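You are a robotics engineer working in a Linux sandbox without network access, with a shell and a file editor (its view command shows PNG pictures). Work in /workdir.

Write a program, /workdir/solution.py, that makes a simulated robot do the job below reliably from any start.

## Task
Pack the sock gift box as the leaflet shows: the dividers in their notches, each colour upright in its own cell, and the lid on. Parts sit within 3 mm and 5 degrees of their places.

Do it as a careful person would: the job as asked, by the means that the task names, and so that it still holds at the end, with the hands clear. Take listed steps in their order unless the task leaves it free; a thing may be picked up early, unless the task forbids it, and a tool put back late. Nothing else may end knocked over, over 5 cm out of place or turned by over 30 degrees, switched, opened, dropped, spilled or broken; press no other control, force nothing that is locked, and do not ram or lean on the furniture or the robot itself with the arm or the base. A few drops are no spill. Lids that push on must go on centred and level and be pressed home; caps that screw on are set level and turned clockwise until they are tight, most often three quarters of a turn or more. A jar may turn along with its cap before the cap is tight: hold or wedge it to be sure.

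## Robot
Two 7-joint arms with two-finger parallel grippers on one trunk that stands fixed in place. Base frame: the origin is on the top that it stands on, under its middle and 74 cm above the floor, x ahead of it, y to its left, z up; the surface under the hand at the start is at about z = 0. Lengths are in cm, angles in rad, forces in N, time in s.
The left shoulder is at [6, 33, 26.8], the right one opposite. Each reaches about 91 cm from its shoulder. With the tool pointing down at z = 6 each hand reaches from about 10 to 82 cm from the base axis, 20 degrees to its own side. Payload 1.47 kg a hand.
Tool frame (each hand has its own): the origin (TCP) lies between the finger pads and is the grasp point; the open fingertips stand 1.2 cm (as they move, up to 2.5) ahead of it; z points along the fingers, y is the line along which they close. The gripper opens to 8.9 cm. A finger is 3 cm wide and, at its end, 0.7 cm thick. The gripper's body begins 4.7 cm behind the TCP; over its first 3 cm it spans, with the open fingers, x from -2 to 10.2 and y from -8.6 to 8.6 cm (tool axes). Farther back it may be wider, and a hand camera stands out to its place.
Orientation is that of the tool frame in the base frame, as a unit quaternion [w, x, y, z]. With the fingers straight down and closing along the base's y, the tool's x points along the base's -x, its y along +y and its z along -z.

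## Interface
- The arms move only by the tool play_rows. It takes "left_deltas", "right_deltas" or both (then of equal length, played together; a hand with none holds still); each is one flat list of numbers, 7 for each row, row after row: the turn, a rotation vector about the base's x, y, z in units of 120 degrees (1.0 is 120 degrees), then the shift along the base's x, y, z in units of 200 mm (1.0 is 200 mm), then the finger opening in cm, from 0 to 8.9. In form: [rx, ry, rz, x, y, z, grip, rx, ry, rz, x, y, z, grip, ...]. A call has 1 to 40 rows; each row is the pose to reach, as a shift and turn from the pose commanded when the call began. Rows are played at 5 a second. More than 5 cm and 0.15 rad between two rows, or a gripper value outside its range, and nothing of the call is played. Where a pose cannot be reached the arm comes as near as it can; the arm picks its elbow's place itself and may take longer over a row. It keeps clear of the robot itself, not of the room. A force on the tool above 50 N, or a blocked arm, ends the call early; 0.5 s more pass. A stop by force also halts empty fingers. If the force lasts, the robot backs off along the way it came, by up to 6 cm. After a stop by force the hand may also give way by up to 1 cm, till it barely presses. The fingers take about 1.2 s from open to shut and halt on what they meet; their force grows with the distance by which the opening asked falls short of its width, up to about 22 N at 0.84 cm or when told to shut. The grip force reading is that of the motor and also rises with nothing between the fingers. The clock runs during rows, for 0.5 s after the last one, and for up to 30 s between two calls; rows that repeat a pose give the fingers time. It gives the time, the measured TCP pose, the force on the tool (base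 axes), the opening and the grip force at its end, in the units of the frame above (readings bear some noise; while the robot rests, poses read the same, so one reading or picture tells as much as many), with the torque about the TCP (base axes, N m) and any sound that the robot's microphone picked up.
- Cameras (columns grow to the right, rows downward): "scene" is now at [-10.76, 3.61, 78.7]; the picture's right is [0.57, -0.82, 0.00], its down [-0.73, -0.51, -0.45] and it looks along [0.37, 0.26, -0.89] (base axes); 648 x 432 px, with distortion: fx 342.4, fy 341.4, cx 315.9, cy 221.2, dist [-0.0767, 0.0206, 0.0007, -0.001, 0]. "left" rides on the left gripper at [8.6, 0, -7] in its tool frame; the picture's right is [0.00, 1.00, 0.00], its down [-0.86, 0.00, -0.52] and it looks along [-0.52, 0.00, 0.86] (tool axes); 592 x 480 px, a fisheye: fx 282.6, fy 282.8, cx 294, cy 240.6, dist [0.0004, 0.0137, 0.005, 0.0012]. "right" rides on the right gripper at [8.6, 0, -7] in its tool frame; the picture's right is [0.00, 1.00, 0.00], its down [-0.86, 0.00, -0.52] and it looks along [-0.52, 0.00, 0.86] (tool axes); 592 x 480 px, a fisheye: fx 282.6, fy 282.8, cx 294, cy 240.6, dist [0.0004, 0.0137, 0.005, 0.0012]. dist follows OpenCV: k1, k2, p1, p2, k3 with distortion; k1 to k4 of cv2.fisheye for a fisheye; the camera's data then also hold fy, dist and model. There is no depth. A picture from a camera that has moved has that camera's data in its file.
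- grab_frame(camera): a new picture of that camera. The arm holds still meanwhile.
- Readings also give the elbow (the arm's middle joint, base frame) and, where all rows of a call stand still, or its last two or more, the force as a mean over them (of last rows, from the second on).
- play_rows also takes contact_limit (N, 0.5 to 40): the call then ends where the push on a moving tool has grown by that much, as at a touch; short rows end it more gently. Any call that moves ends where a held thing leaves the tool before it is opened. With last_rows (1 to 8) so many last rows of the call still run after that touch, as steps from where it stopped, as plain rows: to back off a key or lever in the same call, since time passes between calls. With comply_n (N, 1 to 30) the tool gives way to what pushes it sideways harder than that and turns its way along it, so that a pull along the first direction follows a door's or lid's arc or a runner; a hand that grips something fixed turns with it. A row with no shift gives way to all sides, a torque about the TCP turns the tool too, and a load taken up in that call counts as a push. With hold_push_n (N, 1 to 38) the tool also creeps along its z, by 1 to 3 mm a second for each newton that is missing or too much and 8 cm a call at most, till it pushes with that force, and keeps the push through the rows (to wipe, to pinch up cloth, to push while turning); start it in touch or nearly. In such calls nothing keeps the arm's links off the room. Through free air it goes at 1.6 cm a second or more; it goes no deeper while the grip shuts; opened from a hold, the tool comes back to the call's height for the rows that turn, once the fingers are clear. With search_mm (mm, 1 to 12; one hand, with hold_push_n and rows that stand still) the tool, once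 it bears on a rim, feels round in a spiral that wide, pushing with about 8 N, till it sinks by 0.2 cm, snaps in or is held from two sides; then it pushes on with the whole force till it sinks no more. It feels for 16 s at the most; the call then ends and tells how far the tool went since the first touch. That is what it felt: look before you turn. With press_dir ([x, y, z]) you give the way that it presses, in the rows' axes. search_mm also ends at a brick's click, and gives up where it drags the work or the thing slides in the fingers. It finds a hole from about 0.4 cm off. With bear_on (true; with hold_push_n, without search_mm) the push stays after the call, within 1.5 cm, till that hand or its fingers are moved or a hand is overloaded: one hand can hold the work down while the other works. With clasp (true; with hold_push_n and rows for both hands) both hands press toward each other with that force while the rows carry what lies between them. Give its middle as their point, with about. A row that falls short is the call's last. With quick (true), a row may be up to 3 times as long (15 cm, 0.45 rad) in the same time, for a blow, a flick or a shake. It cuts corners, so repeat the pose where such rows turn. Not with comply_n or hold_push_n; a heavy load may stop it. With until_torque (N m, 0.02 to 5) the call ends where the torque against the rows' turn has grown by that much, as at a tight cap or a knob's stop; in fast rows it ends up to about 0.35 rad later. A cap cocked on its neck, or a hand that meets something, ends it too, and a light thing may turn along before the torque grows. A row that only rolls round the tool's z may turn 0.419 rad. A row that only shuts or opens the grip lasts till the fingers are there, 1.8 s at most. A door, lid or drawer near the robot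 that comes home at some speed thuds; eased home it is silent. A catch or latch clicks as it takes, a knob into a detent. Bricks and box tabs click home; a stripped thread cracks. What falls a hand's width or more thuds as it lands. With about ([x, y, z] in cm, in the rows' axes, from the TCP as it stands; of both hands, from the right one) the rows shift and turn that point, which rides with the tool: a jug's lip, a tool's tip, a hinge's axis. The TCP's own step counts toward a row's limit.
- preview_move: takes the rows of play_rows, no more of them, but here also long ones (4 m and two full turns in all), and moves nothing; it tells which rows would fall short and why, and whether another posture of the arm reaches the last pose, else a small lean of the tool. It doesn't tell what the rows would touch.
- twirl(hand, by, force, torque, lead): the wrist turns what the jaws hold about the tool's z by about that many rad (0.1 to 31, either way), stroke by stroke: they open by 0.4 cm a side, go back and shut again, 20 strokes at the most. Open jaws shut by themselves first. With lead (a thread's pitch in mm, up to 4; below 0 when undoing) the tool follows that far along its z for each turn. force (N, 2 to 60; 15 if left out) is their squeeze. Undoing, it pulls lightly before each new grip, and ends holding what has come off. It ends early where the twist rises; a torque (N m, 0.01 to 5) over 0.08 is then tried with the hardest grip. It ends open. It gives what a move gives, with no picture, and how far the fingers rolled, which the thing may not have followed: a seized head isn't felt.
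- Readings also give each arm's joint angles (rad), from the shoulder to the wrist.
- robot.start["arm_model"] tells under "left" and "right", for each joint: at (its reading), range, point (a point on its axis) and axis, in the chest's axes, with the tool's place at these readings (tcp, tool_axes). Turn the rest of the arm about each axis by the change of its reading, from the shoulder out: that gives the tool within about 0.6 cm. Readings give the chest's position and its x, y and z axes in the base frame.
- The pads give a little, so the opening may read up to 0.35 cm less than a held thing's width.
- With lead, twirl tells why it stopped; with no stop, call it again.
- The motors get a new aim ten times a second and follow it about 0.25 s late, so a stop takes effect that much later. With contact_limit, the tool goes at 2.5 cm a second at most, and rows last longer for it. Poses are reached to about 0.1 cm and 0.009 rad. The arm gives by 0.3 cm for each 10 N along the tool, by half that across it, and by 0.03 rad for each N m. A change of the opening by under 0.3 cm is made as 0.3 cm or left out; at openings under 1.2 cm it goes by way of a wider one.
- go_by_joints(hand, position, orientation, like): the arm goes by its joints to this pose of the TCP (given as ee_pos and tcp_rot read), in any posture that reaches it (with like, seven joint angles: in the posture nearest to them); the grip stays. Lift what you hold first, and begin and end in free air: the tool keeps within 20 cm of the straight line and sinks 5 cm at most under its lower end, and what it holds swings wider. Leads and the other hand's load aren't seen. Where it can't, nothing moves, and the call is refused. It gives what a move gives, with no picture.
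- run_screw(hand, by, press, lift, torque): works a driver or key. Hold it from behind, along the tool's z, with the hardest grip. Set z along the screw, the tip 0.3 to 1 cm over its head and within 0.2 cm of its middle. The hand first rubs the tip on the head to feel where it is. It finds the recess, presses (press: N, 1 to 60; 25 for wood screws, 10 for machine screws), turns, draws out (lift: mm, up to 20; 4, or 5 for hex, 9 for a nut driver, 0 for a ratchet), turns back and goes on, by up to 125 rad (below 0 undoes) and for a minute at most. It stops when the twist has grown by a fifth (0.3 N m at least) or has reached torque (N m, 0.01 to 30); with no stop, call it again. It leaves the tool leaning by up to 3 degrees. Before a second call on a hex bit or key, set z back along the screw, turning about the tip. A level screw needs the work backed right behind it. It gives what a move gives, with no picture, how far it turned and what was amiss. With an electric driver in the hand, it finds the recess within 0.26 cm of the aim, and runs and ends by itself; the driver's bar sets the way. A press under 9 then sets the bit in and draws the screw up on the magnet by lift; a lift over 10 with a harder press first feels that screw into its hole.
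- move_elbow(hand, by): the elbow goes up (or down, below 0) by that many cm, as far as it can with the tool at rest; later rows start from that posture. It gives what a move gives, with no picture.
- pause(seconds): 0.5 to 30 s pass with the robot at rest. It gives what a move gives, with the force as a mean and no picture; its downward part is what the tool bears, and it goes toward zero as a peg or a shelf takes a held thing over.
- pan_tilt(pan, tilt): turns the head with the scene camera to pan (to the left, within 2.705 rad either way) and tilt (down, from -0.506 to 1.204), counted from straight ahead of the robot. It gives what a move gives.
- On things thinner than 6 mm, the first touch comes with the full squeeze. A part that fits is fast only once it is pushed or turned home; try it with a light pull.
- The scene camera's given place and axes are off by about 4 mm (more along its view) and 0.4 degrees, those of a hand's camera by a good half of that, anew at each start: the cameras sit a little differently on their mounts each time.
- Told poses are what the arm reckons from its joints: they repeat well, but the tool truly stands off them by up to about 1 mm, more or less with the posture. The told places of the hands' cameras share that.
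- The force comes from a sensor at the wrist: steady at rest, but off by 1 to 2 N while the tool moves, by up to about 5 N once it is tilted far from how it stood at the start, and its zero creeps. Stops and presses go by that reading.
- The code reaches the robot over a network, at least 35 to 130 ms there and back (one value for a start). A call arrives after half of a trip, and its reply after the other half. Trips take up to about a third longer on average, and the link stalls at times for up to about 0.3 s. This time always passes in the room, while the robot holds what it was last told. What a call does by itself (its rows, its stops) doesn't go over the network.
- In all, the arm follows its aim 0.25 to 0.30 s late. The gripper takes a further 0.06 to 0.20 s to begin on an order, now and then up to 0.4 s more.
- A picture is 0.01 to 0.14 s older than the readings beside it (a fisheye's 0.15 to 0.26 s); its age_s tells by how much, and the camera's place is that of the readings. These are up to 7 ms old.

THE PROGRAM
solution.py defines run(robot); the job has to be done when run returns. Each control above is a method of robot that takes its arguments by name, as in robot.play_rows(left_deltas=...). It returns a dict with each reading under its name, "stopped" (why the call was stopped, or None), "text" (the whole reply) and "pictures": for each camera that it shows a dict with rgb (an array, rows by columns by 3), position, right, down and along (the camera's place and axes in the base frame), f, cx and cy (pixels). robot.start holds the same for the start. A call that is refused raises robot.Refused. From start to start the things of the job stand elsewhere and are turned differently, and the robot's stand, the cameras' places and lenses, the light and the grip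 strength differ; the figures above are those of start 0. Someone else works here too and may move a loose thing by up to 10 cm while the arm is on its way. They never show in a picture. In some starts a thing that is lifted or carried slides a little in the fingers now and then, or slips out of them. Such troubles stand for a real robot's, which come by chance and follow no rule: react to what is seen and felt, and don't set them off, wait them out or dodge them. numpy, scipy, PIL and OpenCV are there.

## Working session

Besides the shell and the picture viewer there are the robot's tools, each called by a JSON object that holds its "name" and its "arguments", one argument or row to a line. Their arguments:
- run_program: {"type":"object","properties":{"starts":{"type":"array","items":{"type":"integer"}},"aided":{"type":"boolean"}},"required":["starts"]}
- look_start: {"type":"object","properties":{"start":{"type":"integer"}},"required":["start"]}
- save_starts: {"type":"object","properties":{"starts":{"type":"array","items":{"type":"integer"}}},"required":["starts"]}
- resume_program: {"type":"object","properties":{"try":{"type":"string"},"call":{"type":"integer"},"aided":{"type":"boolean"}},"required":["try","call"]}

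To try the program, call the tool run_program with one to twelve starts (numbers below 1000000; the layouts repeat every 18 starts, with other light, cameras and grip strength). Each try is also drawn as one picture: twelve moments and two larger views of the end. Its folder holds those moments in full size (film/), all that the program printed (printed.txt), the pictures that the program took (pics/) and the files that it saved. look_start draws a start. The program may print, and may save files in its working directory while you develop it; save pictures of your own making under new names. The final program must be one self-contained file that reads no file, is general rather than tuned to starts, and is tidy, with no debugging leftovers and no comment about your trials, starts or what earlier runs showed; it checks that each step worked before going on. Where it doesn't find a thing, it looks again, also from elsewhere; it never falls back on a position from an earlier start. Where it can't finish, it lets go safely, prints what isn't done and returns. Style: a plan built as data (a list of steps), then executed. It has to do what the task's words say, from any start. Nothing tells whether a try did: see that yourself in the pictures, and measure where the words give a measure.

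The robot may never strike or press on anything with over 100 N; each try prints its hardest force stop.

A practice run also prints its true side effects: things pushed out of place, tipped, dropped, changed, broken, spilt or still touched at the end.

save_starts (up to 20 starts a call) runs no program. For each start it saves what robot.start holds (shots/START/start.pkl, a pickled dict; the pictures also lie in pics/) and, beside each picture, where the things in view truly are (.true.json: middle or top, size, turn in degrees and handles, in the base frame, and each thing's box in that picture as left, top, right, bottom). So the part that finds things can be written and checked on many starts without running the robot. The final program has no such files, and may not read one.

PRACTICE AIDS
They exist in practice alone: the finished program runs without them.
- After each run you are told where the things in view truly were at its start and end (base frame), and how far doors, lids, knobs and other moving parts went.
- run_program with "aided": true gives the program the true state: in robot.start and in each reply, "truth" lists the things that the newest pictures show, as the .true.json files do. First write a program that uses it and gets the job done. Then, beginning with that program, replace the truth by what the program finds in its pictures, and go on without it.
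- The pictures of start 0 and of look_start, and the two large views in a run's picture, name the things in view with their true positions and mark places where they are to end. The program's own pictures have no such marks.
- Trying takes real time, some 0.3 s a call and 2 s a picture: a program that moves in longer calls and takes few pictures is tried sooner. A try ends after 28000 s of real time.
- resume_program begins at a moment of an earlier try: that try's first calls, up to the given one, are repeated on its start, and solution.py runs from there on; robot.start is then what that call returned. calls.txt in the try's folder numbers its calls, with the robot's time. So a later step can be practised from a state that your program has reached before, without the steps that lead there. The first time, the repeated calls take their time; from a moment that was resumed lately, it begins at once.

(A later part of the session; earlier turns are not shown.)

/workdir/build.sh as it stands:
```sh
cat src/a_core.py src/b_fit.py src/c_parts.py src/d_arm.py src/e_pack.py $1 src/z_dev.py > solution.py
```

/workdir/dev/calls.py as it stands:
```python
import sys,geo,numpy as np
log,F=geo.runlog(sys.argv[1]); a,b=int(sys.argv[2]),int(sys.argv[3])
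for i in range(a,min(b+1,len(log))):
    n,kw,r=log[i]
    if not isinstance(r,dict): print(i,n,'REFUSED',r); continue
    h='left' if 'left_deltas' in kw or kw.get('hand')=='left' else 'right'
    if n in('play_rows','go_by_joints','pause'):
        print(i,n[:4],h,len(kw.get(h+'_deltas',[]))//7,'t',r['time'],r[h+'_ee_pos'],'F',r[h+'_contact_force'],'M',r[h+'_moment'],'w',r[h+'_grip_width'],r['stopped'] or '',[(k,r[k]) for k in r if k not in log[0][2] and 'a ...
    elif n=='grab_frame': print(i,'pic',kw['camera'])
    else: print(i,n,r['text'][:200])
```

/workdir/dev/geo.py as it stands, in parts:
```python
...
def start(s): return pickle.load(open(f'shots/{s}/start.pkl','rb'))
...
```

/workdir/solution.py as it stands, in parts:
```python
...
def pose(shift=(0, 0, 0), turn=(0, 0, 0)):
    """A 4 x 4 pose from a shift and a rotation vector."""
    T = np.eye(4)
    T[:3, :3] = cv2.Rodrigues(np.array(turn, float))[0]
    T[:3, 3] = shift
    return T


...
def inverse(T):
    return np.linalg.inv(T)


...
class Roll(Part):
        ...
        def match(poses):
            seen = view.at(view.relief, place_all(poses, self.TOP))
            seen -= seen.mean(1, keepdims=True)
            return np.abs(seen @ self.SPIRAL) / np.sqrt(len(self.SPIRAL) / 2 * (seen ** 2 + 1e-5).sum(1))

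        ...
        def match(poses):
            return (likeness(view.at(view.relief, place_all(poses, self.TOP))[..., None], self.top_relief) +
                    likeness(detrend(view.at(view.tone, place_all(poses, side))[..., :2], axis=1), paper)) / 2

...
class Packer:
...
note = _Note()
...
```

```bash
cd /workdir && grep -E "SLID|STOP|EASE|TROUBLE|check|cost" runs/054_start133/notes.txt | cut -c1-120
```

```text
33 long divider left cost 0.1  
58   check (([-0.  , -0.03,  0.1 ]), 'err [0.01 0.04 0.1 ] tilt 0 vs 0.1')
62 short divider left cost 2.7  
87   check (([ 0.  , -0.04,  0.15]), 'err [-0.02  0.05  0.15] tilt 0 vs 0.6')
92 short divider left cost 0.6  
117   check (([ 0.  , -0.05,  0.16]), 'err [-0.03  0.03  0.16] tilt 0 vs 0.4')
122 short divider left cost 0.1  
135   SLID [0.03 0.01 0.14] -3.6 err [-0.01  0.05  0.02] tilt 4 vs 3.6
138   SLID [0.04 0.02 0.1 ] -3.5 err [0.02 0.05 0.07] tilt 0 vs 0.3
150   check (([ 0.  , -0.01,  0.12]), 'err [0.01 0.05 0.12] tilt 0 vs 0.4')
```

```bash
cd /workdir && python - <<'E'
import glob,re,collections,numpy as np
D=collections.defaultdict(list)
for f in sorted(glob.glob('runs/0[2-5]*/notes.txt')):
    cur=None; first=False
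    for l in open(f):
        if ' DROP ' in l or 'SLIP' in l: break
        m=re.match(r'\d+ (.*?) (left|right) cost',l)
        if m: cur=m.group(1); first=True
        m=re.match(r'\d+\s+SLID \[(.*?)\] (\S+)',l)
        if m and first and cur:
            first=False; D['roll' if 'divider' not in cur and 'lid' not in cur else cur].append([*map(float,m.group(1).split()),float(m.group(2))])
for k,v in D.items():
    v=np.array(v); print(k,len(v),'down',np.percentile(v[:,2],[5,25,50,75,95]).round(2),'|tilt|',np.percentile(abs(v[:,3]),[25,50,75,95,100]).round(1))
E
cat > dev/slide.py <<'E'

# ---- development only: the first entry of each part is made as if it had slid unnoticed
_lower0 = Packer.lower; _slid = set(); _g = []
def _lower(s, part, way, nudge):
    if not _g: _g.append(np.random.default_rng(int(note.r.start['pictures']['scene']['rgb'].sum())))
    g = _g[0]
    if id(part) not in _slid:
        _slid.add(id(part))
        down, tilt = g.uniform(0.1, 0.5), np.radians(g.uniform(1.5, 7) * g.choice([-1, 1]))
        note('  FAKE', part.name, '%.2f %.1f' % (down, np.degrees(tilt)))
        way.seen = inverse(pose((0, 0, down), (0, tilt, 0))) @ way.seen
    return _lower0(s, part, way, nudge)
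Packer.lower = _lower
E
sh build.sh; cat dev/slide.py >> solution.py
```

```text
long divider 9 down [0.2  0.28 0.3  0.35 0.57] |tilt| [0.2 1.8 2.2 3.1 3.7]
short divider 36 down [-0.16 -0.08  0.1   0.15  0.56] |tilt| [2.2 2.9 3.4 4.1 4.5]
roll 5 down [0.06 0.09 0.48 0.5  0.55] |tilt| [ 0.3  0.8  1.9  9.1 10.9]
lid 1 down [0.66 0.66 0.66 0.66 0.66] |tilt| [0.3 0.3 0.3 0.3 0.3]
```

{"name": "run_program", "arguments": {
  "starts": [136,137,138,139,140,141,142,143],
  "aided": true
}}

```text
start 136: the program ran to its end; ended at 996 s after 478 calls; force stops 0; side effects: none; picture: runs/055_start136/film.png
truly, at the start (base frame, cm): sock box middle [26.2, 20.3, 2.2], turned -98.0 degrees; long divider middle [37.6, 52.2, 3.1], turned -66.0 degrees; short divider middle [28.3, 48.0, 3.1], turned -66.0 degrees; short divider middle [31.4, 49.4, 3.1], turned -66.0 degrees; short divider middle [34.5, 50.8, 3.1], turned -66.0 degrees; red sock roll middle [33.5, -16.0, 3.1], turned -91.0 degrees; orange sock roll middle [12.4, -12.4, 3.1], turned -42.0 degrees; yellow sock roll middle [43.1, -8.2, 3.1], turned -1.0 degrees; green sock roll middle [10.4, 3.4, 3.1], turned 72.0 degrees; white sock roll middle [26.7, 1.9, 3.1], turned 95.0 degrees; blue sock roll middle [42.6, 2.6, 3.1], turned 173.0 degrees; pink sock roll middle [22.3, -5.3, 3.1], turned 167.0 degrees; purple sock roll middle [30.3, -6.9, 3.1], turned -138.0 degrees; sock box lid middle [42.6, 20.8, 3.2], turned -90.0 degrees; leaflet middle [61.3, 21.7, 13.3], turned -88.0 degrees; slotted block middle [32.9, 50.1, 1.2], turned -66.0 degrees
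truly, at the end (base frame, cm): sock box middle [23.3, 20.3, 2.2], turned -98.0 degrees; long divider middle [23.3, 20.3, 2.3], turned 82.0 degrees; short divider middle [24.1, 26.1, 2.3], turned 172.0 degrees; short divider middle [23.4, 20.3, 2.3], turned 172.0 degrees; short divider middle [22.6, 14.5, 2.3], turned 172.0 degrees; red sock roll middle [27.4, 28.5, 3.5], turned -54.0 degrees; orange sock roll middle [26.6, 22.8, 3.5], turned -49.0 degrees; yellow sock roll middle [25.8, 17.1, 3.5], turned 36.0 degrees; green sock roll middle [25.0, 11.1, 3.5], turned 94.0 degrees; white sock roll middle [21.6, 29.4, 3.5], turned 111.0 degrees; blue sock roll middle [20.8, 23.6, 3.5], turned -179.0 degrees; pink sock roll middle [20.1, 17.8, 3.5], turned 175.0 degrees; purple sock roll middle [19.2, 12.1, 3.5], turned -117.0 degrees; sock box lid middle [23.3, 20.2, 6.2], turned -98.0 degrees; taped stock carton middle [58.0, -31.0, 6.5], turned -88.0 degrees; slotted block middle [33.0, 50.2, 1.2], turned -66.0 degrees
The box is packed and closed.
cpu 49

start 137: the program ran to its end; ended at 1006 s after 495 calls; force stops 0; side effects: none; picture: runs/055_start137/film.png
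truly, at the start (base frame, cm): sock box middle [22.2, 21.9, 2.2], turned -80.0 degrees; long divider middle [25.8, 50.7, 3.1], turned -105.0 degrees; short divider middle [16.0, 53.4, 3.1], turned -105.0 degrees; short divider middle [19.2, 52.5, 3.1], turned -105.0 degrees; short divider middle [22.5, 51.6, 3.1], turned -105.0 degrees; red sock roll middle [33.5, -15.6, 3.1], turned -114.0 degrees; orange sock roll middle [9.8, -2.6, 3.1], turned -10.0 degrees; yellow sock roll middle [46.2, 4.7, 3.1], turned -15.0 degrees; green sock roll middle [21.8, 3.0, 3.1], turned 28.0 degrees; white sock roll middle [30.4, 4.1, 3.1], turned 94.0 degrees; blue sock roll middle [45.7, 12.9, 3.1], turned 131.0 degrees; pink sock roll middle [19.0, -5.1, 3.1], turned 177.0 degrees; purple sock roll middle [35.6, -3.6, 3.1], turned -138.0 degrees; sock box lid middle [40.1, 30.6, 3.2], turned -92.0 degrees; taped stock carton middle [58.0, -31.0, 6.5], turned -88.0 degrees; slotted block middle [20.9, 52.1, 1.2], turned -105.0 degrees
truly, at the end (base frame, cm): sock box middle [23.4, 20.9, 2.2], turned -79.0 degrees; long divider middle [23.4, 20.9, 2.3], turned 101.0 degrees; short divider middle [22.4, 26.6, 2.3], turned -169.0 degrees; short divider middle [23.4, 20.9, 2.3], turned -169.0 degrees; short divider middle [24.6, 15.2, 2.3], turned -169.0 degrees; red sock roll middle [24.8, 29.9, 3.5], turned -74.0 degrees; orange sock roll middle [25.7, 24.2, 3.5], turned -44.0 degrees; yellow sock roll middle [26.8, 18.6, 3.5], turned -62.0 degrees; green sock roll middle [27.9, 12.9, 3.5], turned 20.0 degrees; white sock roll middle [18.9, 28.9, 3.5], turned 120.0 degrees; blue sock roll middle [19.9, 23.2, 3.5], turned -173.0 degrees; pink sock roll middle [21.1, 17.4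, 3.5], turned -172.0 degrees; purple sock roll middle [22.1, 11.8, 3.5], turned -113.0 degrees; sock box lid middle [23.5, 20.8, 6.2], turned -79.0 degrees; slotted block middle [20.8, 52.1, 1.2], turned -105.0 degrees; taped stock carton middle [58.0, -31.0, 6.5], turned -88.0 degrees
The box is packed and closed.
cpu 53

start 138: the program ran to its end; ended at 1116 s after 567 calls; force stops 0; side effects: none; picture: runs/055_start138/film.png
truly, at the start (base frame, cm): sock box middle [24.5, 32.5, 2.2], turned -88.0 degrees; long divider middle [32.1, 60.3, 3.1], turned -77.0 degrees; short divider middle [22.2, 58.1, 3.1], turned -77.0 degrees; short divider middle [25.5, 58.8, 3.1], turned -77.0 degrees; short divider middle [28.8, 59.6, 3.1], turned -77.0 degrees; red sock roll middle [36.1, -6.6, 3.1], turned -122.0 degrees; orange sock roll middle [27.8, -6.3, 3.1], turned -74.0 degrees; yellow sock roll middle [46.1, 11.5, 3.1], turned 5.0 degrees; green sock roll middle [9.5, 20.8, 3.1], turned 82.0 degrees; white sock roll middle [24.7, 11.5, 3.1], turned 97.0 degrees; blue sock roll middle [37.7, 16.2, 3.1], turned 168.0 degrees; pink sock roll middle [16.0, 5.4, 3.1], turned -173.0 degrees; purple sock roll middle [37.6, 6.7, 3.1], turned -83.0 degrees; sock box lid middle [42.3, 34.0, 3.2], turned -90.0 degrees; taped stock carton middle [58.0, -21.0, 6.5], turned -88.0 degrees; slotted block middle [27.1, 59.2, 1.2], turned -77.0 degrees
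truly, at the end (base frame, cm): sock box middle [22.9, 31.6, 2.2], turned -89.0 degrees; long divider middle [22.9, 31.7, 2.3], turned -89.0 degrees; short divider middle [22.9, 37.5, 2.3], turned -179.0 degrees; short divider middle [22.9, 31.7, 2.3], turned -180.0 degrees; short divider middle [23.0, 25.8, 2.3], turned -179.0 degrees; red sock roll middle [25.6, 40.5, 3.5], turned -31.0 degrees; orange sock roll middle [25.6, 34.6, 3.5], turned -57.0 degrees; yellow sock roll middle [25.7, 28.8, 3.5], turned 50.0 degrees; green sock roll middle [25.8, 23.0, 3.5], turned 128.0 degrees; white sock roll middle [19.8, 40.3, 3.5], turned 174.0 degrees; blue sock roll middle [19.9, 34.6, 3.5], turned -177.0 degrees; pink sock roll middle [19.9, 28.7, 3.5], turned 172.0 degrees; purple sock roll middle [20.1, 22.9, 3.5], turned -68.0 degrees; sock box lid middle [22.9, 31.6, 6.2], turned -89.0 degrees; slotted block middle [27.0, 59.1, 1.2], turned -77.0 degrees; taped stock carton middle [58.0, -21.0, 6.5], turned -88.0 degrees
The box is packed and closed.
cpu 53

start 139: the program ran to its end; ended at 1065 s after 544 calls; force stops 0; side effects: none; picture: runs/055_start139/film.png
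truly, at the start (base frame, cm): sock box middle [25.5, 28.3, 2.2], turned -84.0 degrees; long divider middle [33.7, 56.6, 3.1], turned -84.0 degrees; short divider middle [23.5, 55.6, 3.1], turned -84.0 degrees; short divider middle [26.9, 55.9, 3.1], turned -84.0 degrees; short divider middle [30.3, 56.3, 3.1], turned -84.0 degrees; red sock roll middle [33.8, -10.5, 3.1], turned -83.0 degrees; orange sock roll middle [22.6, -9.6, 3.1], turned -13.0 degrees; yellow sock roll middle [41.2, -3.0, 3.1], turned 0.0 degrees; green sock roll middle [15.7, 5.6, 3.1], turned 81.0 degrees; white sock roll middle [26.4, 7.3, 3.1], turned 80.0 degrees; blue sock roll middle [40.1, 9.5, 3.1], turned 150.0 degrees; pink sock roll middle [18.7, -1.6, 3.1], turned 169.0 degrees; purple sock roll middle [32.9, -2.8, 3.1], turned -105.0 degrees; sock box lid middle [43.7, 28.2, 3.2], turned -90.0 degrees; leaflet middle [61.7, 25.1, 13.3], turned -91.0 degrees; slotted block middle [28.6, 56.1, 1.2], turned -84.0 degrees
truly, at the end (base frame, cm): sock box middle [24.0, 27.3, 2.2], turned -86.0 degrees; long divider middle [24.1, 27.3, 2.3], turned 94.0 degrees; short divider middle [23.6, 33.1, 2.3], turned -176.0 degrees; short divider middle [24.0, 27.4, 2.3], turned -176.0 degrees; short divider middle [24.5, 21.5, 2.3], turned -176.0 degrees; red sock roll middle [26.3, 36.4, 3.5], turned -48.0 degrees; orange sock roll middle [26.7, 30.4, 3.5], turned 7.0 degrees; yellow sock roll middle [27.1, 24.7, 3.5], turned 34.0 degrees; green sock roll middle [27.7, 18.9, 3.5], turned 85.0 degrees; white sock roll middle [20.4, 35.8, 3.5], turned 144.0 degrees; blue sock roll middle [20.8, 29.9, 3.5], turned 173.0 degrees; pink sock roll middle [21.3, 24.2, 3.5], turned 174.0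 degrees; purple sock roll middle [21.8, 18.4, 3.5], turned -85.0 degrees; sock box lid middle [24.0, 27.3, 6.2], turned -86.0 degrees; slotted block middle [28.7, 56.1, 1.2], turned -84.0 degrees; taped stock carton middle [58.0, -26.0, 6.5], turned -88.0 degrees
The box is packed and closed.
cpu 61

start 140: the program ran to its end; ended at 1221 s after 580 calls; force stops 0; side effects: none; picture: runs/055_start140/film.png
truly, at the start (base frame, cm): sock box middle [26.9, 30.0, 2.2], turned -88.0 degrees; long divider middle [26.5, 55.2, 3.1], turned -125.0 degrees; short divider middle [18.1, 61.0, 3.1], turned -125.0 degrees; short divider middle [20.9, 59.1, 3.1], turned -125.0 degrees; short divider middle [23.7, 57.1, 3.1], turned -125.0 degrees; red sock roll middle [35.8, -5.3, 3.1], turned -70.0 degrees; orange sock roll middle [20.7, -6.8, 3.1], turned -54.0 degrees; yellow sock roll middle [46.9, 7.2, 3.1], turned -18.0 degrees; green sock roll middle [10.8, 20.2, 3.1], turned 36.0 degrees; white sock roll middle [24.3, 11.3, 3.1], turned 95.0 degrees; blue sock roll middle [39.0, 8.6, 3.1], turned 137.0 degrees; pink sock roll middle [10.7, 3.8, 3.1], turned -174.0 degrees; purple sock roll middle [22.2, 4.3, 3.1], turned -84.0 degrees; sock box lid middle [42.5, 32.0, 3.2], turned -90.0 degrees; leaflet middle [60.7, 35.0, 13.3], turned -88.0 degrees; taped stock carton middle [58.0, -21.0, 6.5], turned -88.0 degrees
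truly, at the end (base frame, cm): sock box middle [27.0, 29.8, 2.2], turned -88.0 degrees; long divider middle [27.1, 29.8, 2.3], turned 92.0 degrees; short divider middle [26.9, 35.5, 2.3], turned -178.0 degrees; short divider middle [27.0, 29.8, 2.3], turned -178.0 degrees; short divider middle [27.2, 24.0, 2.3], turned -178.0 degrees; red sock roll middle [29.7, 38.6, 3.5], turned 6.0 degrees; orange sock roll middle [29.8, 32.7, 3.5], turned -67.0 degrees; yellow sock roll middle [30.0, 27.1, 3.5], turned 44.0 degrees; green sock roll middle [30.1, 21.1, 3.5], turned 83.0 degrees; white sock roll middle [23.8, 38.3, 3.5], turned 157.0 degrees; blue sock roll middle [24.0, 32.5, 3.5], turned 124.0 degrees; pink sock roll middle [24.2, 26.8, 3.5], turned -143.0 degrees; purple sock roll middle [24.3, 21.0, 3.5], turned -82.0 degrees; sock box lid middle [27.1, 29.7, 6.2], turned -88.0 degrees; slotted block middle [22.3, 58.1, 1.2], turned -125.0 degrees; taped stock carton middle [58.0, -21.0, 6.5], turned -88.0 degrees
The box is packed and closed.
cpu 52

start 141: the program ran to its end; ended at 1096 s after 537 calls; force stops 0; side effects: none; picture: runs/055_start141/film.png
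truly, at the start (base frame, cm): sock box middle [23.7, 19.5, 2.2], turned -86.0 degrees; long divider middle [21.2, 46.4, 3.1], turned -98.0 degrees; short divider middle [11.1, 47.9, 3.1], turned -98.0 degrees; short divider middle [14.5, 47.4, 3.1], turned -98.0 degrees; short divider middle [17.8, 46.9, 3.1], turned -98.0 degrees; red sock roll middle [33.9, -14.6, 3.1], turned -61.0 degrees; orange sock roll middle [8.2, -5.9, 3.1], turned -19.0 degrees; yellow sock roll middle [38.2, -6.6, 3.1], turned 3.0 degrees; green sock roll middle [21.4, 1.6, 3.1], turned 57.0 degrees; white sock roll middle [29.7, 2.5, 3.1], turned 95.0 degrees; blue sock roll middle [38.6, 6.0, 3.1], turned 166.0 degrees; pink sock roll middle [22.1, -10.2, 3.1], turned -175.0 degrees; purple sock roll middle [30.3, -6.0, 3.1], turned -116.0 degrees; sock box lid middle [41.0, 23.2, 3.2], turned -90.0 degrees; leaflet middle [61.3, 20.2, 13.3], turned -89.0 degrees; slotted block middle [16.2, 47.2, 1.2], turned -98.0 degrees
truly, at the end (base frame, cm): sock box middle [23.1, 19.0, 2.2], turned -86.0 degrees; long divider middle [23.2, 19.0, 2.3], turned -86.0 degrees; short divider middle [22.8, 24.8, 2.3], turned -176.0 degrees; short divider middle [23.6, 13.2, 2.3], turned -177.0 degrees; short divider middle [23.2, 18.9, 2.3], turned -176.0 degrees; red sock roll middle [25.4, 27.8, 3.5], turned -27.0 degrees; orange sock roll middle [25.9, 22.0, 3.5], turned -10.0 degrees; yellow sock roll middle [26.2, 16.3, 3.5], turned 32.0 degrees; green sock roll middle [26.6, 10.4, 3.5], turned 56.0 degrees; white sock roll middle [19.5, 27.6, 3.5], turned 114.0 degrees; blue sock roll middle [20.0, 21.6, 3.5], turned -175.0 degrees; pink sock roll middle [20.5, 15.9, 3.5], turned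 -156.0 degrees; purple sock roll middle [20.8, 10.1, 3.5], turned -97.0 degrees; sock box lid middle [23.0, 19.0, 6.2], turned -86.0 degrees; slotted block middle [16.0, 47.2, 1.2], turned -98.0 degrees; taped stock carton middle [58.0, -31.0, 6.5], turned -88.0 degrees
The box is packed and closed.
cpu 51

start 142: the program ran to its end; ended at 1048 s after 509 calls; force stops 0; side effects: none; picture: runs/055_start142/film.png
truly, at the start (base frame, cm): sock box middle [23.9, 20.1, 2.2], turned -91.0 degrees; long divider middle [27.1, 45.8, 3.1], turned -82.0 degrees; short divider middle [17.0, 44.4, 3.1], turned -82.0 degrees; short divider middle [20.3, 44.9, 3.1], turned -82.0 degrees; short divider middle [23.7, 45.4, 3.1], turned -82.0 degrees; red sock roll middle [32.9, -18.4, 3.1], turned -77.0 degrees; orange sock roll middle [13.2, -3.3, 3.1], turned -58.0 degrees; yellow sock roll middle [46.0, -7.0, 3.1], turned 30.0 degrees; green sock roll middle [8.9, 10.1, 3.1], turned 27.0 degrees; white sock roll middle [22.6, 2.5, 3.1], turned 117.0 degrees; blue sock roll middle [38.0, 1.5, 3.1], turned 145.0 degrees; pink sock roll middle [21.2, -7.4, 3.1], turned 161.0 degrees; purple sock roll middle [30.3, -8.1, 3.1], turned -118.0 degrees; sock box lid middle [41.1, 19.4, 3.2], turned -96.0 degrees; leaflet middle [61.1, 20.6, 13.3], turned -87.0 degrees; slotted block middle [22.0, 45.1, 1.2], turned -82.0 degrees
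truly, at the end (base frame, cm): sock box middle [22.2, 20.8, 2.2], turned -95.0 degrees; long divider middle [22.3, 20.8, 2.3], turned -95.0 degrees; short divider middle [22.7, 26.6, 2.3], turned 175.0 degrees; short divider middle [22.2, 20.8, 2.3], turned 175.0 degrees; short divider middle [21.7, 15.0, 2.3], turned 175.0 degrees; red sock roll middle [25.7, 29.2, 3.5], turned -37.0 degrees; orange sock roll middle [25.3, 23.5, 3.5], turned -18.0 degrees; yellow sock roll middle [24.8, 17.7, 3.5], turned 54.0 degrees; green sock roll middle [24.2, 11.9, 3.5], turned 8.0 degrees; white sock roll middle [20.0, 29.6, 3.5], turned 158.0 degrees; blue sock roll middle [19.5, 23.9, 3.5], turned 170.0 degrees; pink sock roll middle [19.0, 18.2, 3.5], turned 166.0 degrees; purple sock roll middle [18.5, 12.3, 3.5], turned -92.0 degrees; sock box lid middle [22.2, 20.8, 6.2], turned -94.0 degrees; slotted block middle [21.8, 45.1, 1.2], turned -82.0 degrees; taped stock carton middle [58.0, -31.0, 6.5], turned -88.0 degrees
The box is packed and closed.
cpu 52

start 143: the program ran to its end; ended at 1477 s after 652 calls; force stops 0; side effects: none; picture: runs/055_start143/film.png
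truly, at the start (base frame, cm): sock box middle [27.1, 18.9, 2.2], turned -89.0 degrees; long divider middle [35.8, 47.5, 3.1], turned -64.0 degrees; short divider middle [26.6, 42.9, 3.1], turned -64.0 degrees; short divider middle [29.7, 44.5, 3.1], turned -64.0 degrees; short divider middle [32.7, 46.0, 3.1], turned -64.0 degrees; red sock roll middle [30.3, -14.7, 3.1], turned -80.0 degrees; orange sock roll middle [13.0, -5.6, 3.1], turned -32.0 degrees; yellow sock roll middle [39.6, -7.0, 3.1], turned 3.0 degrees; green sock roll middle [16.0, 8.7, 3.1], turned 74.0 degrees; white sock roll middle [25.3, 1.6, 3.1], turned 84.0 degrees; blue sock roll middle [41.0, 0.5, 3.1], turned 174.0 degrees; pink sock roll middle [21.6, -9.0, 3.1], turned -172.0 degrees; purple sock roll middle [29.8, -7.0, 3.1], turned -118.0 degrees; sock box lid middle [42.5, 22.0, 3.2], turned -90.0 degrees; leaflet middle [60.7, 16.9, 13.3], turned -92.0 degrees; slotted block middle [31.2, 45.2, 1.2], turned -64.0 degrees
truly, at the end (base frame, cm): sock box middle [25.5, 18.9, 2.2], turned -90.0 degrees; long divider middle [25.6, 18.9, 2.3], turned -90.0 degrees; short divider middle [25.6, 24.8, 2.3], turned -180.0 degrees; short divider middle [25.5, 13.1, 2.3], turned 180.0 degrees; short divider middle [25.6, 18.9, 2.3], turned -180.0 degrees; red sock roll middle [28.4, 27.5, 3.5], turned -50.0 degrees; orange sock roll middle [28.4, 21.9, 3.5], turned -48.0 degrees; yellow sock roll middle [28.4, 16.1, 3.5], turned 34.0 degrees; green sock roll middle [28.4, 10.3, 3.5], turned 29.0 degrees; white sock roll middle [22.6, 27.6, 3.5], turned 114.0 degrees; blue sock roll middle [22.6, 21.9, 3.5], turned 84.0 degrees; pink sock roll middle [22.6, 16.1, 3.5], turned -157.0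 degrees; purple sock roll middle [22.7, 10.3, 3.5], turned -103.0 degrees; sock box lid middle [25.6, 19.0, 6.2], turned -90.0 degrees; taped stock carton middle [58.0, -31.0, 6.5], turned -88.0 degrees; slotted block middle [31.0, 45.1, 1.2], turned -64.0 degrees
The box is packed and closed.
cpu 66
```

```bash
cd /workdir && grep -h EASE runs/055_*/notes.txt | awk '{print $3}' | sort -n | tr '\n' ' '; echo; grep -h TROUBLE runs/055_*/notes.txt | cut -d' ' -f2- | sort | uniq -c; grep -h "STOPPED" runs/055_*/notes.txt | wc -l;  grep -E "FAKE|STOP|EASE|TROUBLE|SEEK|SLIP|RECHECK" runs/055_start143/notes.txt | cut -c1-110 | head -50
```

```text
-0.2 -0.1 -0.1 0.0 0.0 0.0 0.1 0.1 0.1 0.1 0.1 0.1 0.2 0.2 0.2 0.2 0.2 0.2 0.2 0.3 0.3 0.3 0.4 0.4 1.0 1.5 1.7 2.0 2.1 2.4 
      1 TROUBLE the blue roll is not where it was
      1 TROUBLE the fingers met something on the way to the white roll
      1 TROUBLE the orange roll is not where it was
      1 TROUBLE the short divider slipped from the fingers
      6 TROUBLE the short divider was wedged
127
47   FAKE long divider 0.22 2.1
54   STOPPED 0.40 (0, 0) 4
79   FAKE short divider 0.37 -1.5
85   STOPPED 0.56 (0, 0) 4
86   STOPPED 0.46 (0, 0) 7
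87   EASE 0.0
121   FAKE short divider 0.25 6.8
128   STOPPED 1.71 (0, 0) 4
129   STOPPED 1.71 (0, 0) 7
130   EASE 1.0
144 TROUBLE the short divider was wedged
168   SEEK short divider [24.5  19.02  2.29] (([24.72, 19.02,  4.17]), 7) truth [([26.4, 42.9, 3.1], -64.0, 0)
181   SEEK short divider [24.47 19.01  2.31] (([24.71, 19.01,  4.2 ]), 7) truth [([26.4, 42.9, 3.1], -64.0, 0)
193   EASE -0.2
229   FAKE short divider 0.24 -6.4
236   STOPPED 1.77 (0, 0) 4
237   STOPPED 1.71 (0, 0) 7
238   EASE 2.4
252 TROUBLE the short divider was wedged
276   SEEK short divider [25.63 24.69  1.42] (([25.38, 24.69,  3.3 ]), 7) truth [([25.4, 24.8, 3.3], -180.0, 7
289   SEEK short divider [25.6  24.69  1.43] (([25.36, 24.68,  3.31]), 7) truth [([25.4, 24.8, 3.3], -180.0, 7
300   EASE 2.1
314 TROUBLE the short divider was wedged
339   FAKE red roll 0.24 5.4
341   STOPPED 0.45 (0, 0) 5
367   FAKE orange roll 0.13 -3.4
387   SEEK orange roll [28.58 21.75  0.4 ] (([28.5 , 22.17,  3.5 ]), 0) truth [([28.5, 22.2, 3.5], -48.0, 0)]
421   FAKE yellow roll 0.45 -2.0
423   STOPPED 0.45 (0, 0) 5
447   FAKE green roll 0.22 -4.8
449   STOPPED 0.37 (0, 0) 5
474   FAKE white roll 0.16 -6.2
497   SEEK white roll [22.71 27.61  0.4 ] (([22.27, 27.94,  3.5 ]), 0) truth [([22.3, 28.0, 3.5], 114.0, 0)]
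531   FAKE blue roll 0.21 -5.2
533   STOPPED 0.40 (0, 0) 5
559   FAKE pink roll 0.34 -6.1
561   STOPPED 0.52 (0, 0) 5
586   FAKE purple roll 0.18 -4.3
605   SEEK purple roll [22.57 10.18  0.4 ] (([22.3 , 10.56,  3.5 ]), 0) truth [([22.3, 10.6, 3.5], -103.0, 0)]
643   FAKE lid 0.14 -3.1
645   STOPPED 1.70 (0, 0) 4
```

```bash
cd /workdir && python dev/calls.py 55_143 235 253 | cut -c1-135; python dev/calls.py 55_143 300 314 | cut -c1-135;  for s in 136 137 138 139 140 141 142; do grep -A8 "wedged" runs/055_start$s/notes.txt | grep -E "wedged|check|SEEK" | cut -c1-100; done
```

```text
235 play left 3 t 519.0 [27.85, 24.75, 6.54] F [0.2, -0.1, -0.2] M [0.02, 0.13, 0.0] w 0.27  
236 play left 18 t 520.7 [27.85, 24.73, 6.16] F [0.6, -0.2, -0.3] M [0.06, 0.15, 0.01] w 0.27 stopped in row 5 (left hand): the force o
237 play left 16 t 522.1 [27.87, 24.7, 6.1] F [0.7, 0.3, -1.1] M [-0.05, 0.09, 0.02] w 0.27 stopped in row 4 (left hand): the force on 
238 play left 8 t 524.4 [27.91, 24.73, 9.09] F [0.7, -0.2, -2.0] M [0.12, 0.05, 0.02] w 0.27  
239 play left 12 t 527.5 [27.89, 24.72, 6.13] F [0.1, 0.3, -0.5] M [-0.01, 0.07, 0.01] w 0.27 stopped in row 12 (left hand): the force 
240 play left 3 t 528.7 [27.88, 24.71, 6.12] F [0.2, 0.0, 0.4] M [0.0, 0.03, 0.01] w 0.68  
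241 play left 3 t 530.4 [27.88, 24.71, 6.12] F [0.2, -0.1, 0.4] M [0.01, 0.03, 0.02] w 2.01  
242 play left 6 t 532.3 [27.94, 24.73, 11.15] F [0.4, -0.1, 0.3] M [0.01, 0.06, 0.01] w 2.01  
243 play left 3 t 534.0 [27.94, 24.73, 11.14] F [0.4, -0.1, 0.2] M [0.02, 0.07, 0.0] w 0.0  
244 play left 5 t 535.6 [21.1, 24.32, 10.44] F [0.6, -0.4, 0.2] M [0.06, 0.08, 0.02] w 0.0  
245 play left 25 t 540.1 [21.1, 24.34, 7.24] F [0.2, 0.3, 0.3] M [-0.03, 0.04, 0.0] w 0.0 stopped in row 19 (left hand): the force on t
246 play left 5 t 541.8 [21.08, 24.31, 10.39] F [0.4, 0.0, -0.4] M [0.0, 0.06, 0.0] w 0.0  
247 play left 5 t 543.5 [28.47, 24.34, 10.35] F [0.0, -0.3, 0.0] M [0.04, 0.0, 0.01] w 0.0  
248 play left 25 t 546.9 [28.43, 24.38, 8.16] F [0.2, 0.4, 0.0] M [-0.06, 0.03, 0.01] w 0.0 stopped in row 14 (left hand): the force on
249 play left 4 t 548.4 [28.42, 24.41, 10.39] F [0.2, -0.2, -0.2] M [0.04, 0.03, 0.01] w 0.0  
250 play left 5 t 550.1 [21.12, 24.31, 10.43] F [0.1, -0.1, 0.2] M [0.02, 0.02, 0.01] w 0.0  
251 play left 25 t 554.6 [21.1, 24.36, 7.16] F [0.0, 0.3, 0.9] M [-0.04, 0.05, 0.0] w 0.0 stopped in row 19 (left hand): the force on t
252 play left 5 t 556.3 [21.08, 24.33, 10.4] F [0.5, 0.0, 0.1] M [0.0, 0.07, 0.0] w 0.0  
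253 paus right 0 t 558.4 [32.4, 3.23, 16.05] F [0.6, 0.2, 0.1] M [-0.03, 0.08, 0.0] w 0.0  
300 play left 8 t 674.7 [27.96, 24.74, 8.97] F [0.4, -0.1, -1.9] M [0.12, 0.01, 0.01] w 0.27  
301 play left 12 t 677.7 [27.98, 24.66, 6.05] F [0.3, 0.2, -1.0] M [-0.03, 0.05, 0.0] w 0.31 stopped in row 12 (left hand): the force o
302 play left 3 t 679.6 [27.99, 24.66, 6.03] F [0.6, 0.1, 0.2] M [-0.02, 0.09, 0.0] w 0.82  
303 play left 3 t 681.3 [27.99, 24.66, 6.03] F [0.6, 0.1, 0.2] M [-0.02, 0.09, 0.01] w 2.01  
304 play left 6 t 683.1 [27.96, 24.7, 10.97] F [0.0, -0.2, 0.2] M [0.04, 0.0, 0.01] w 2.01  
305 play left 3 t 684.8 [27.96, 24.71, 10.97] F [-0.1, -0.3, 0.2] M [0.05, -0.01, 0.01] w 0.0  
306 play left 5 t 686.5 [21.22, 24.3, 9.21] F [0.2, 0.1, 0.0] M [0.0, 0.02, 0.01] w 0.0  
307 play left 25 t 689.8 [21.24, 24.27, 7.16] F [0.3, -0.1, 0.3] M [0.02, 0.06, 0.01] w 0.0 stopped in row 13 (left hand): the force on
308 play left 4 t 691.3 [21.18, 24.29, 9.2] F [0.3, -0.1, 0.1] M [0.01, 0.03, 0.01] w 0.0  
309 play left 5 t 693.0 [28.44, 24.36, 10.13] F [0.4, -0.2, 0.2] M [0.03, 0.06, 0.01] w 0.0  
310 play left 25 t 697.7 [28.51, 24.26, 6.75] F [0.2, 0.1, 2.1] M [-0.03, 0.04, 0.01] w 0.0 stopped in row 20 (left hand): the force on
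311 play left 5 t 699.4 [28.43, 24.35, 10.18] F [0.3, 0.2, 0.5] M [-0.02, 0.05, 0.0] w 0.0  
312 play left 5 t 701.1 [21.23, 24.26, 9.14] F [0.4, -0.1, 0.3] M [0.01, 0.05, 0.01] w 0.0  
313 play left 25 t 704.8 [21.22, 24.28, 6.76] F [0.4, -0.4, 2.2] M [0.03, 0.06, 0.02] w 0.0 stopped in row 15 (left hand): the force on
314 play left 4 t 706.3 [21.16, 24.33, 9.18] F [0.2, 0.1, 0.3] M [-0.01, 0.02, 0.0] w 0.0  
114 TROUBLE the short divider was wedged
126   check (([0.  , 0.04, 0.  ]), 'err [-0.12 -0.02  0.  ] tilt 0 vs 0.2')
162 TROUBLE the short divider was wedged
175   check (([ 0.  ,  0.01, -0.01]), 'err [-0.06 -0.   -0.01] tilt 0 vs 0.3')
212 TROUBLE the short divider was wedged
224   check (([ 0.  , -0.02,  0.02]), 'err [-0.08 -0.05  0.02] tilt 0 vs 0.2')
```

```bash
cd /workdir && ls && wc -l src/*.py && grep -n "ease_out" -n src/*.py
```

```text
build.sh
dev
final.py
final_v1.py
final_v2.py
out
pics
runs
shots
solution.py
src
src_v1
src_v10
src_v11_mirror
src_v12
src_v2
src_v3
src_v4
src_v5
src_v6
src_v7
src_v8
src_v9
start0
   247 src/a_core.py
   168 src/b_fit.py
   539 src/c_parts.py
   165 src/d_arm.py
   724 src/e_pack.py
    57 src/z_dev.py
  1900 total
src/e_pack.py:439:    def ease_out(part, way, load):
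src/e_pack.py:497:            self.ease_out(part, way, load)
src/e_pack.py:567:                self.ease_out(part, way, load)
```

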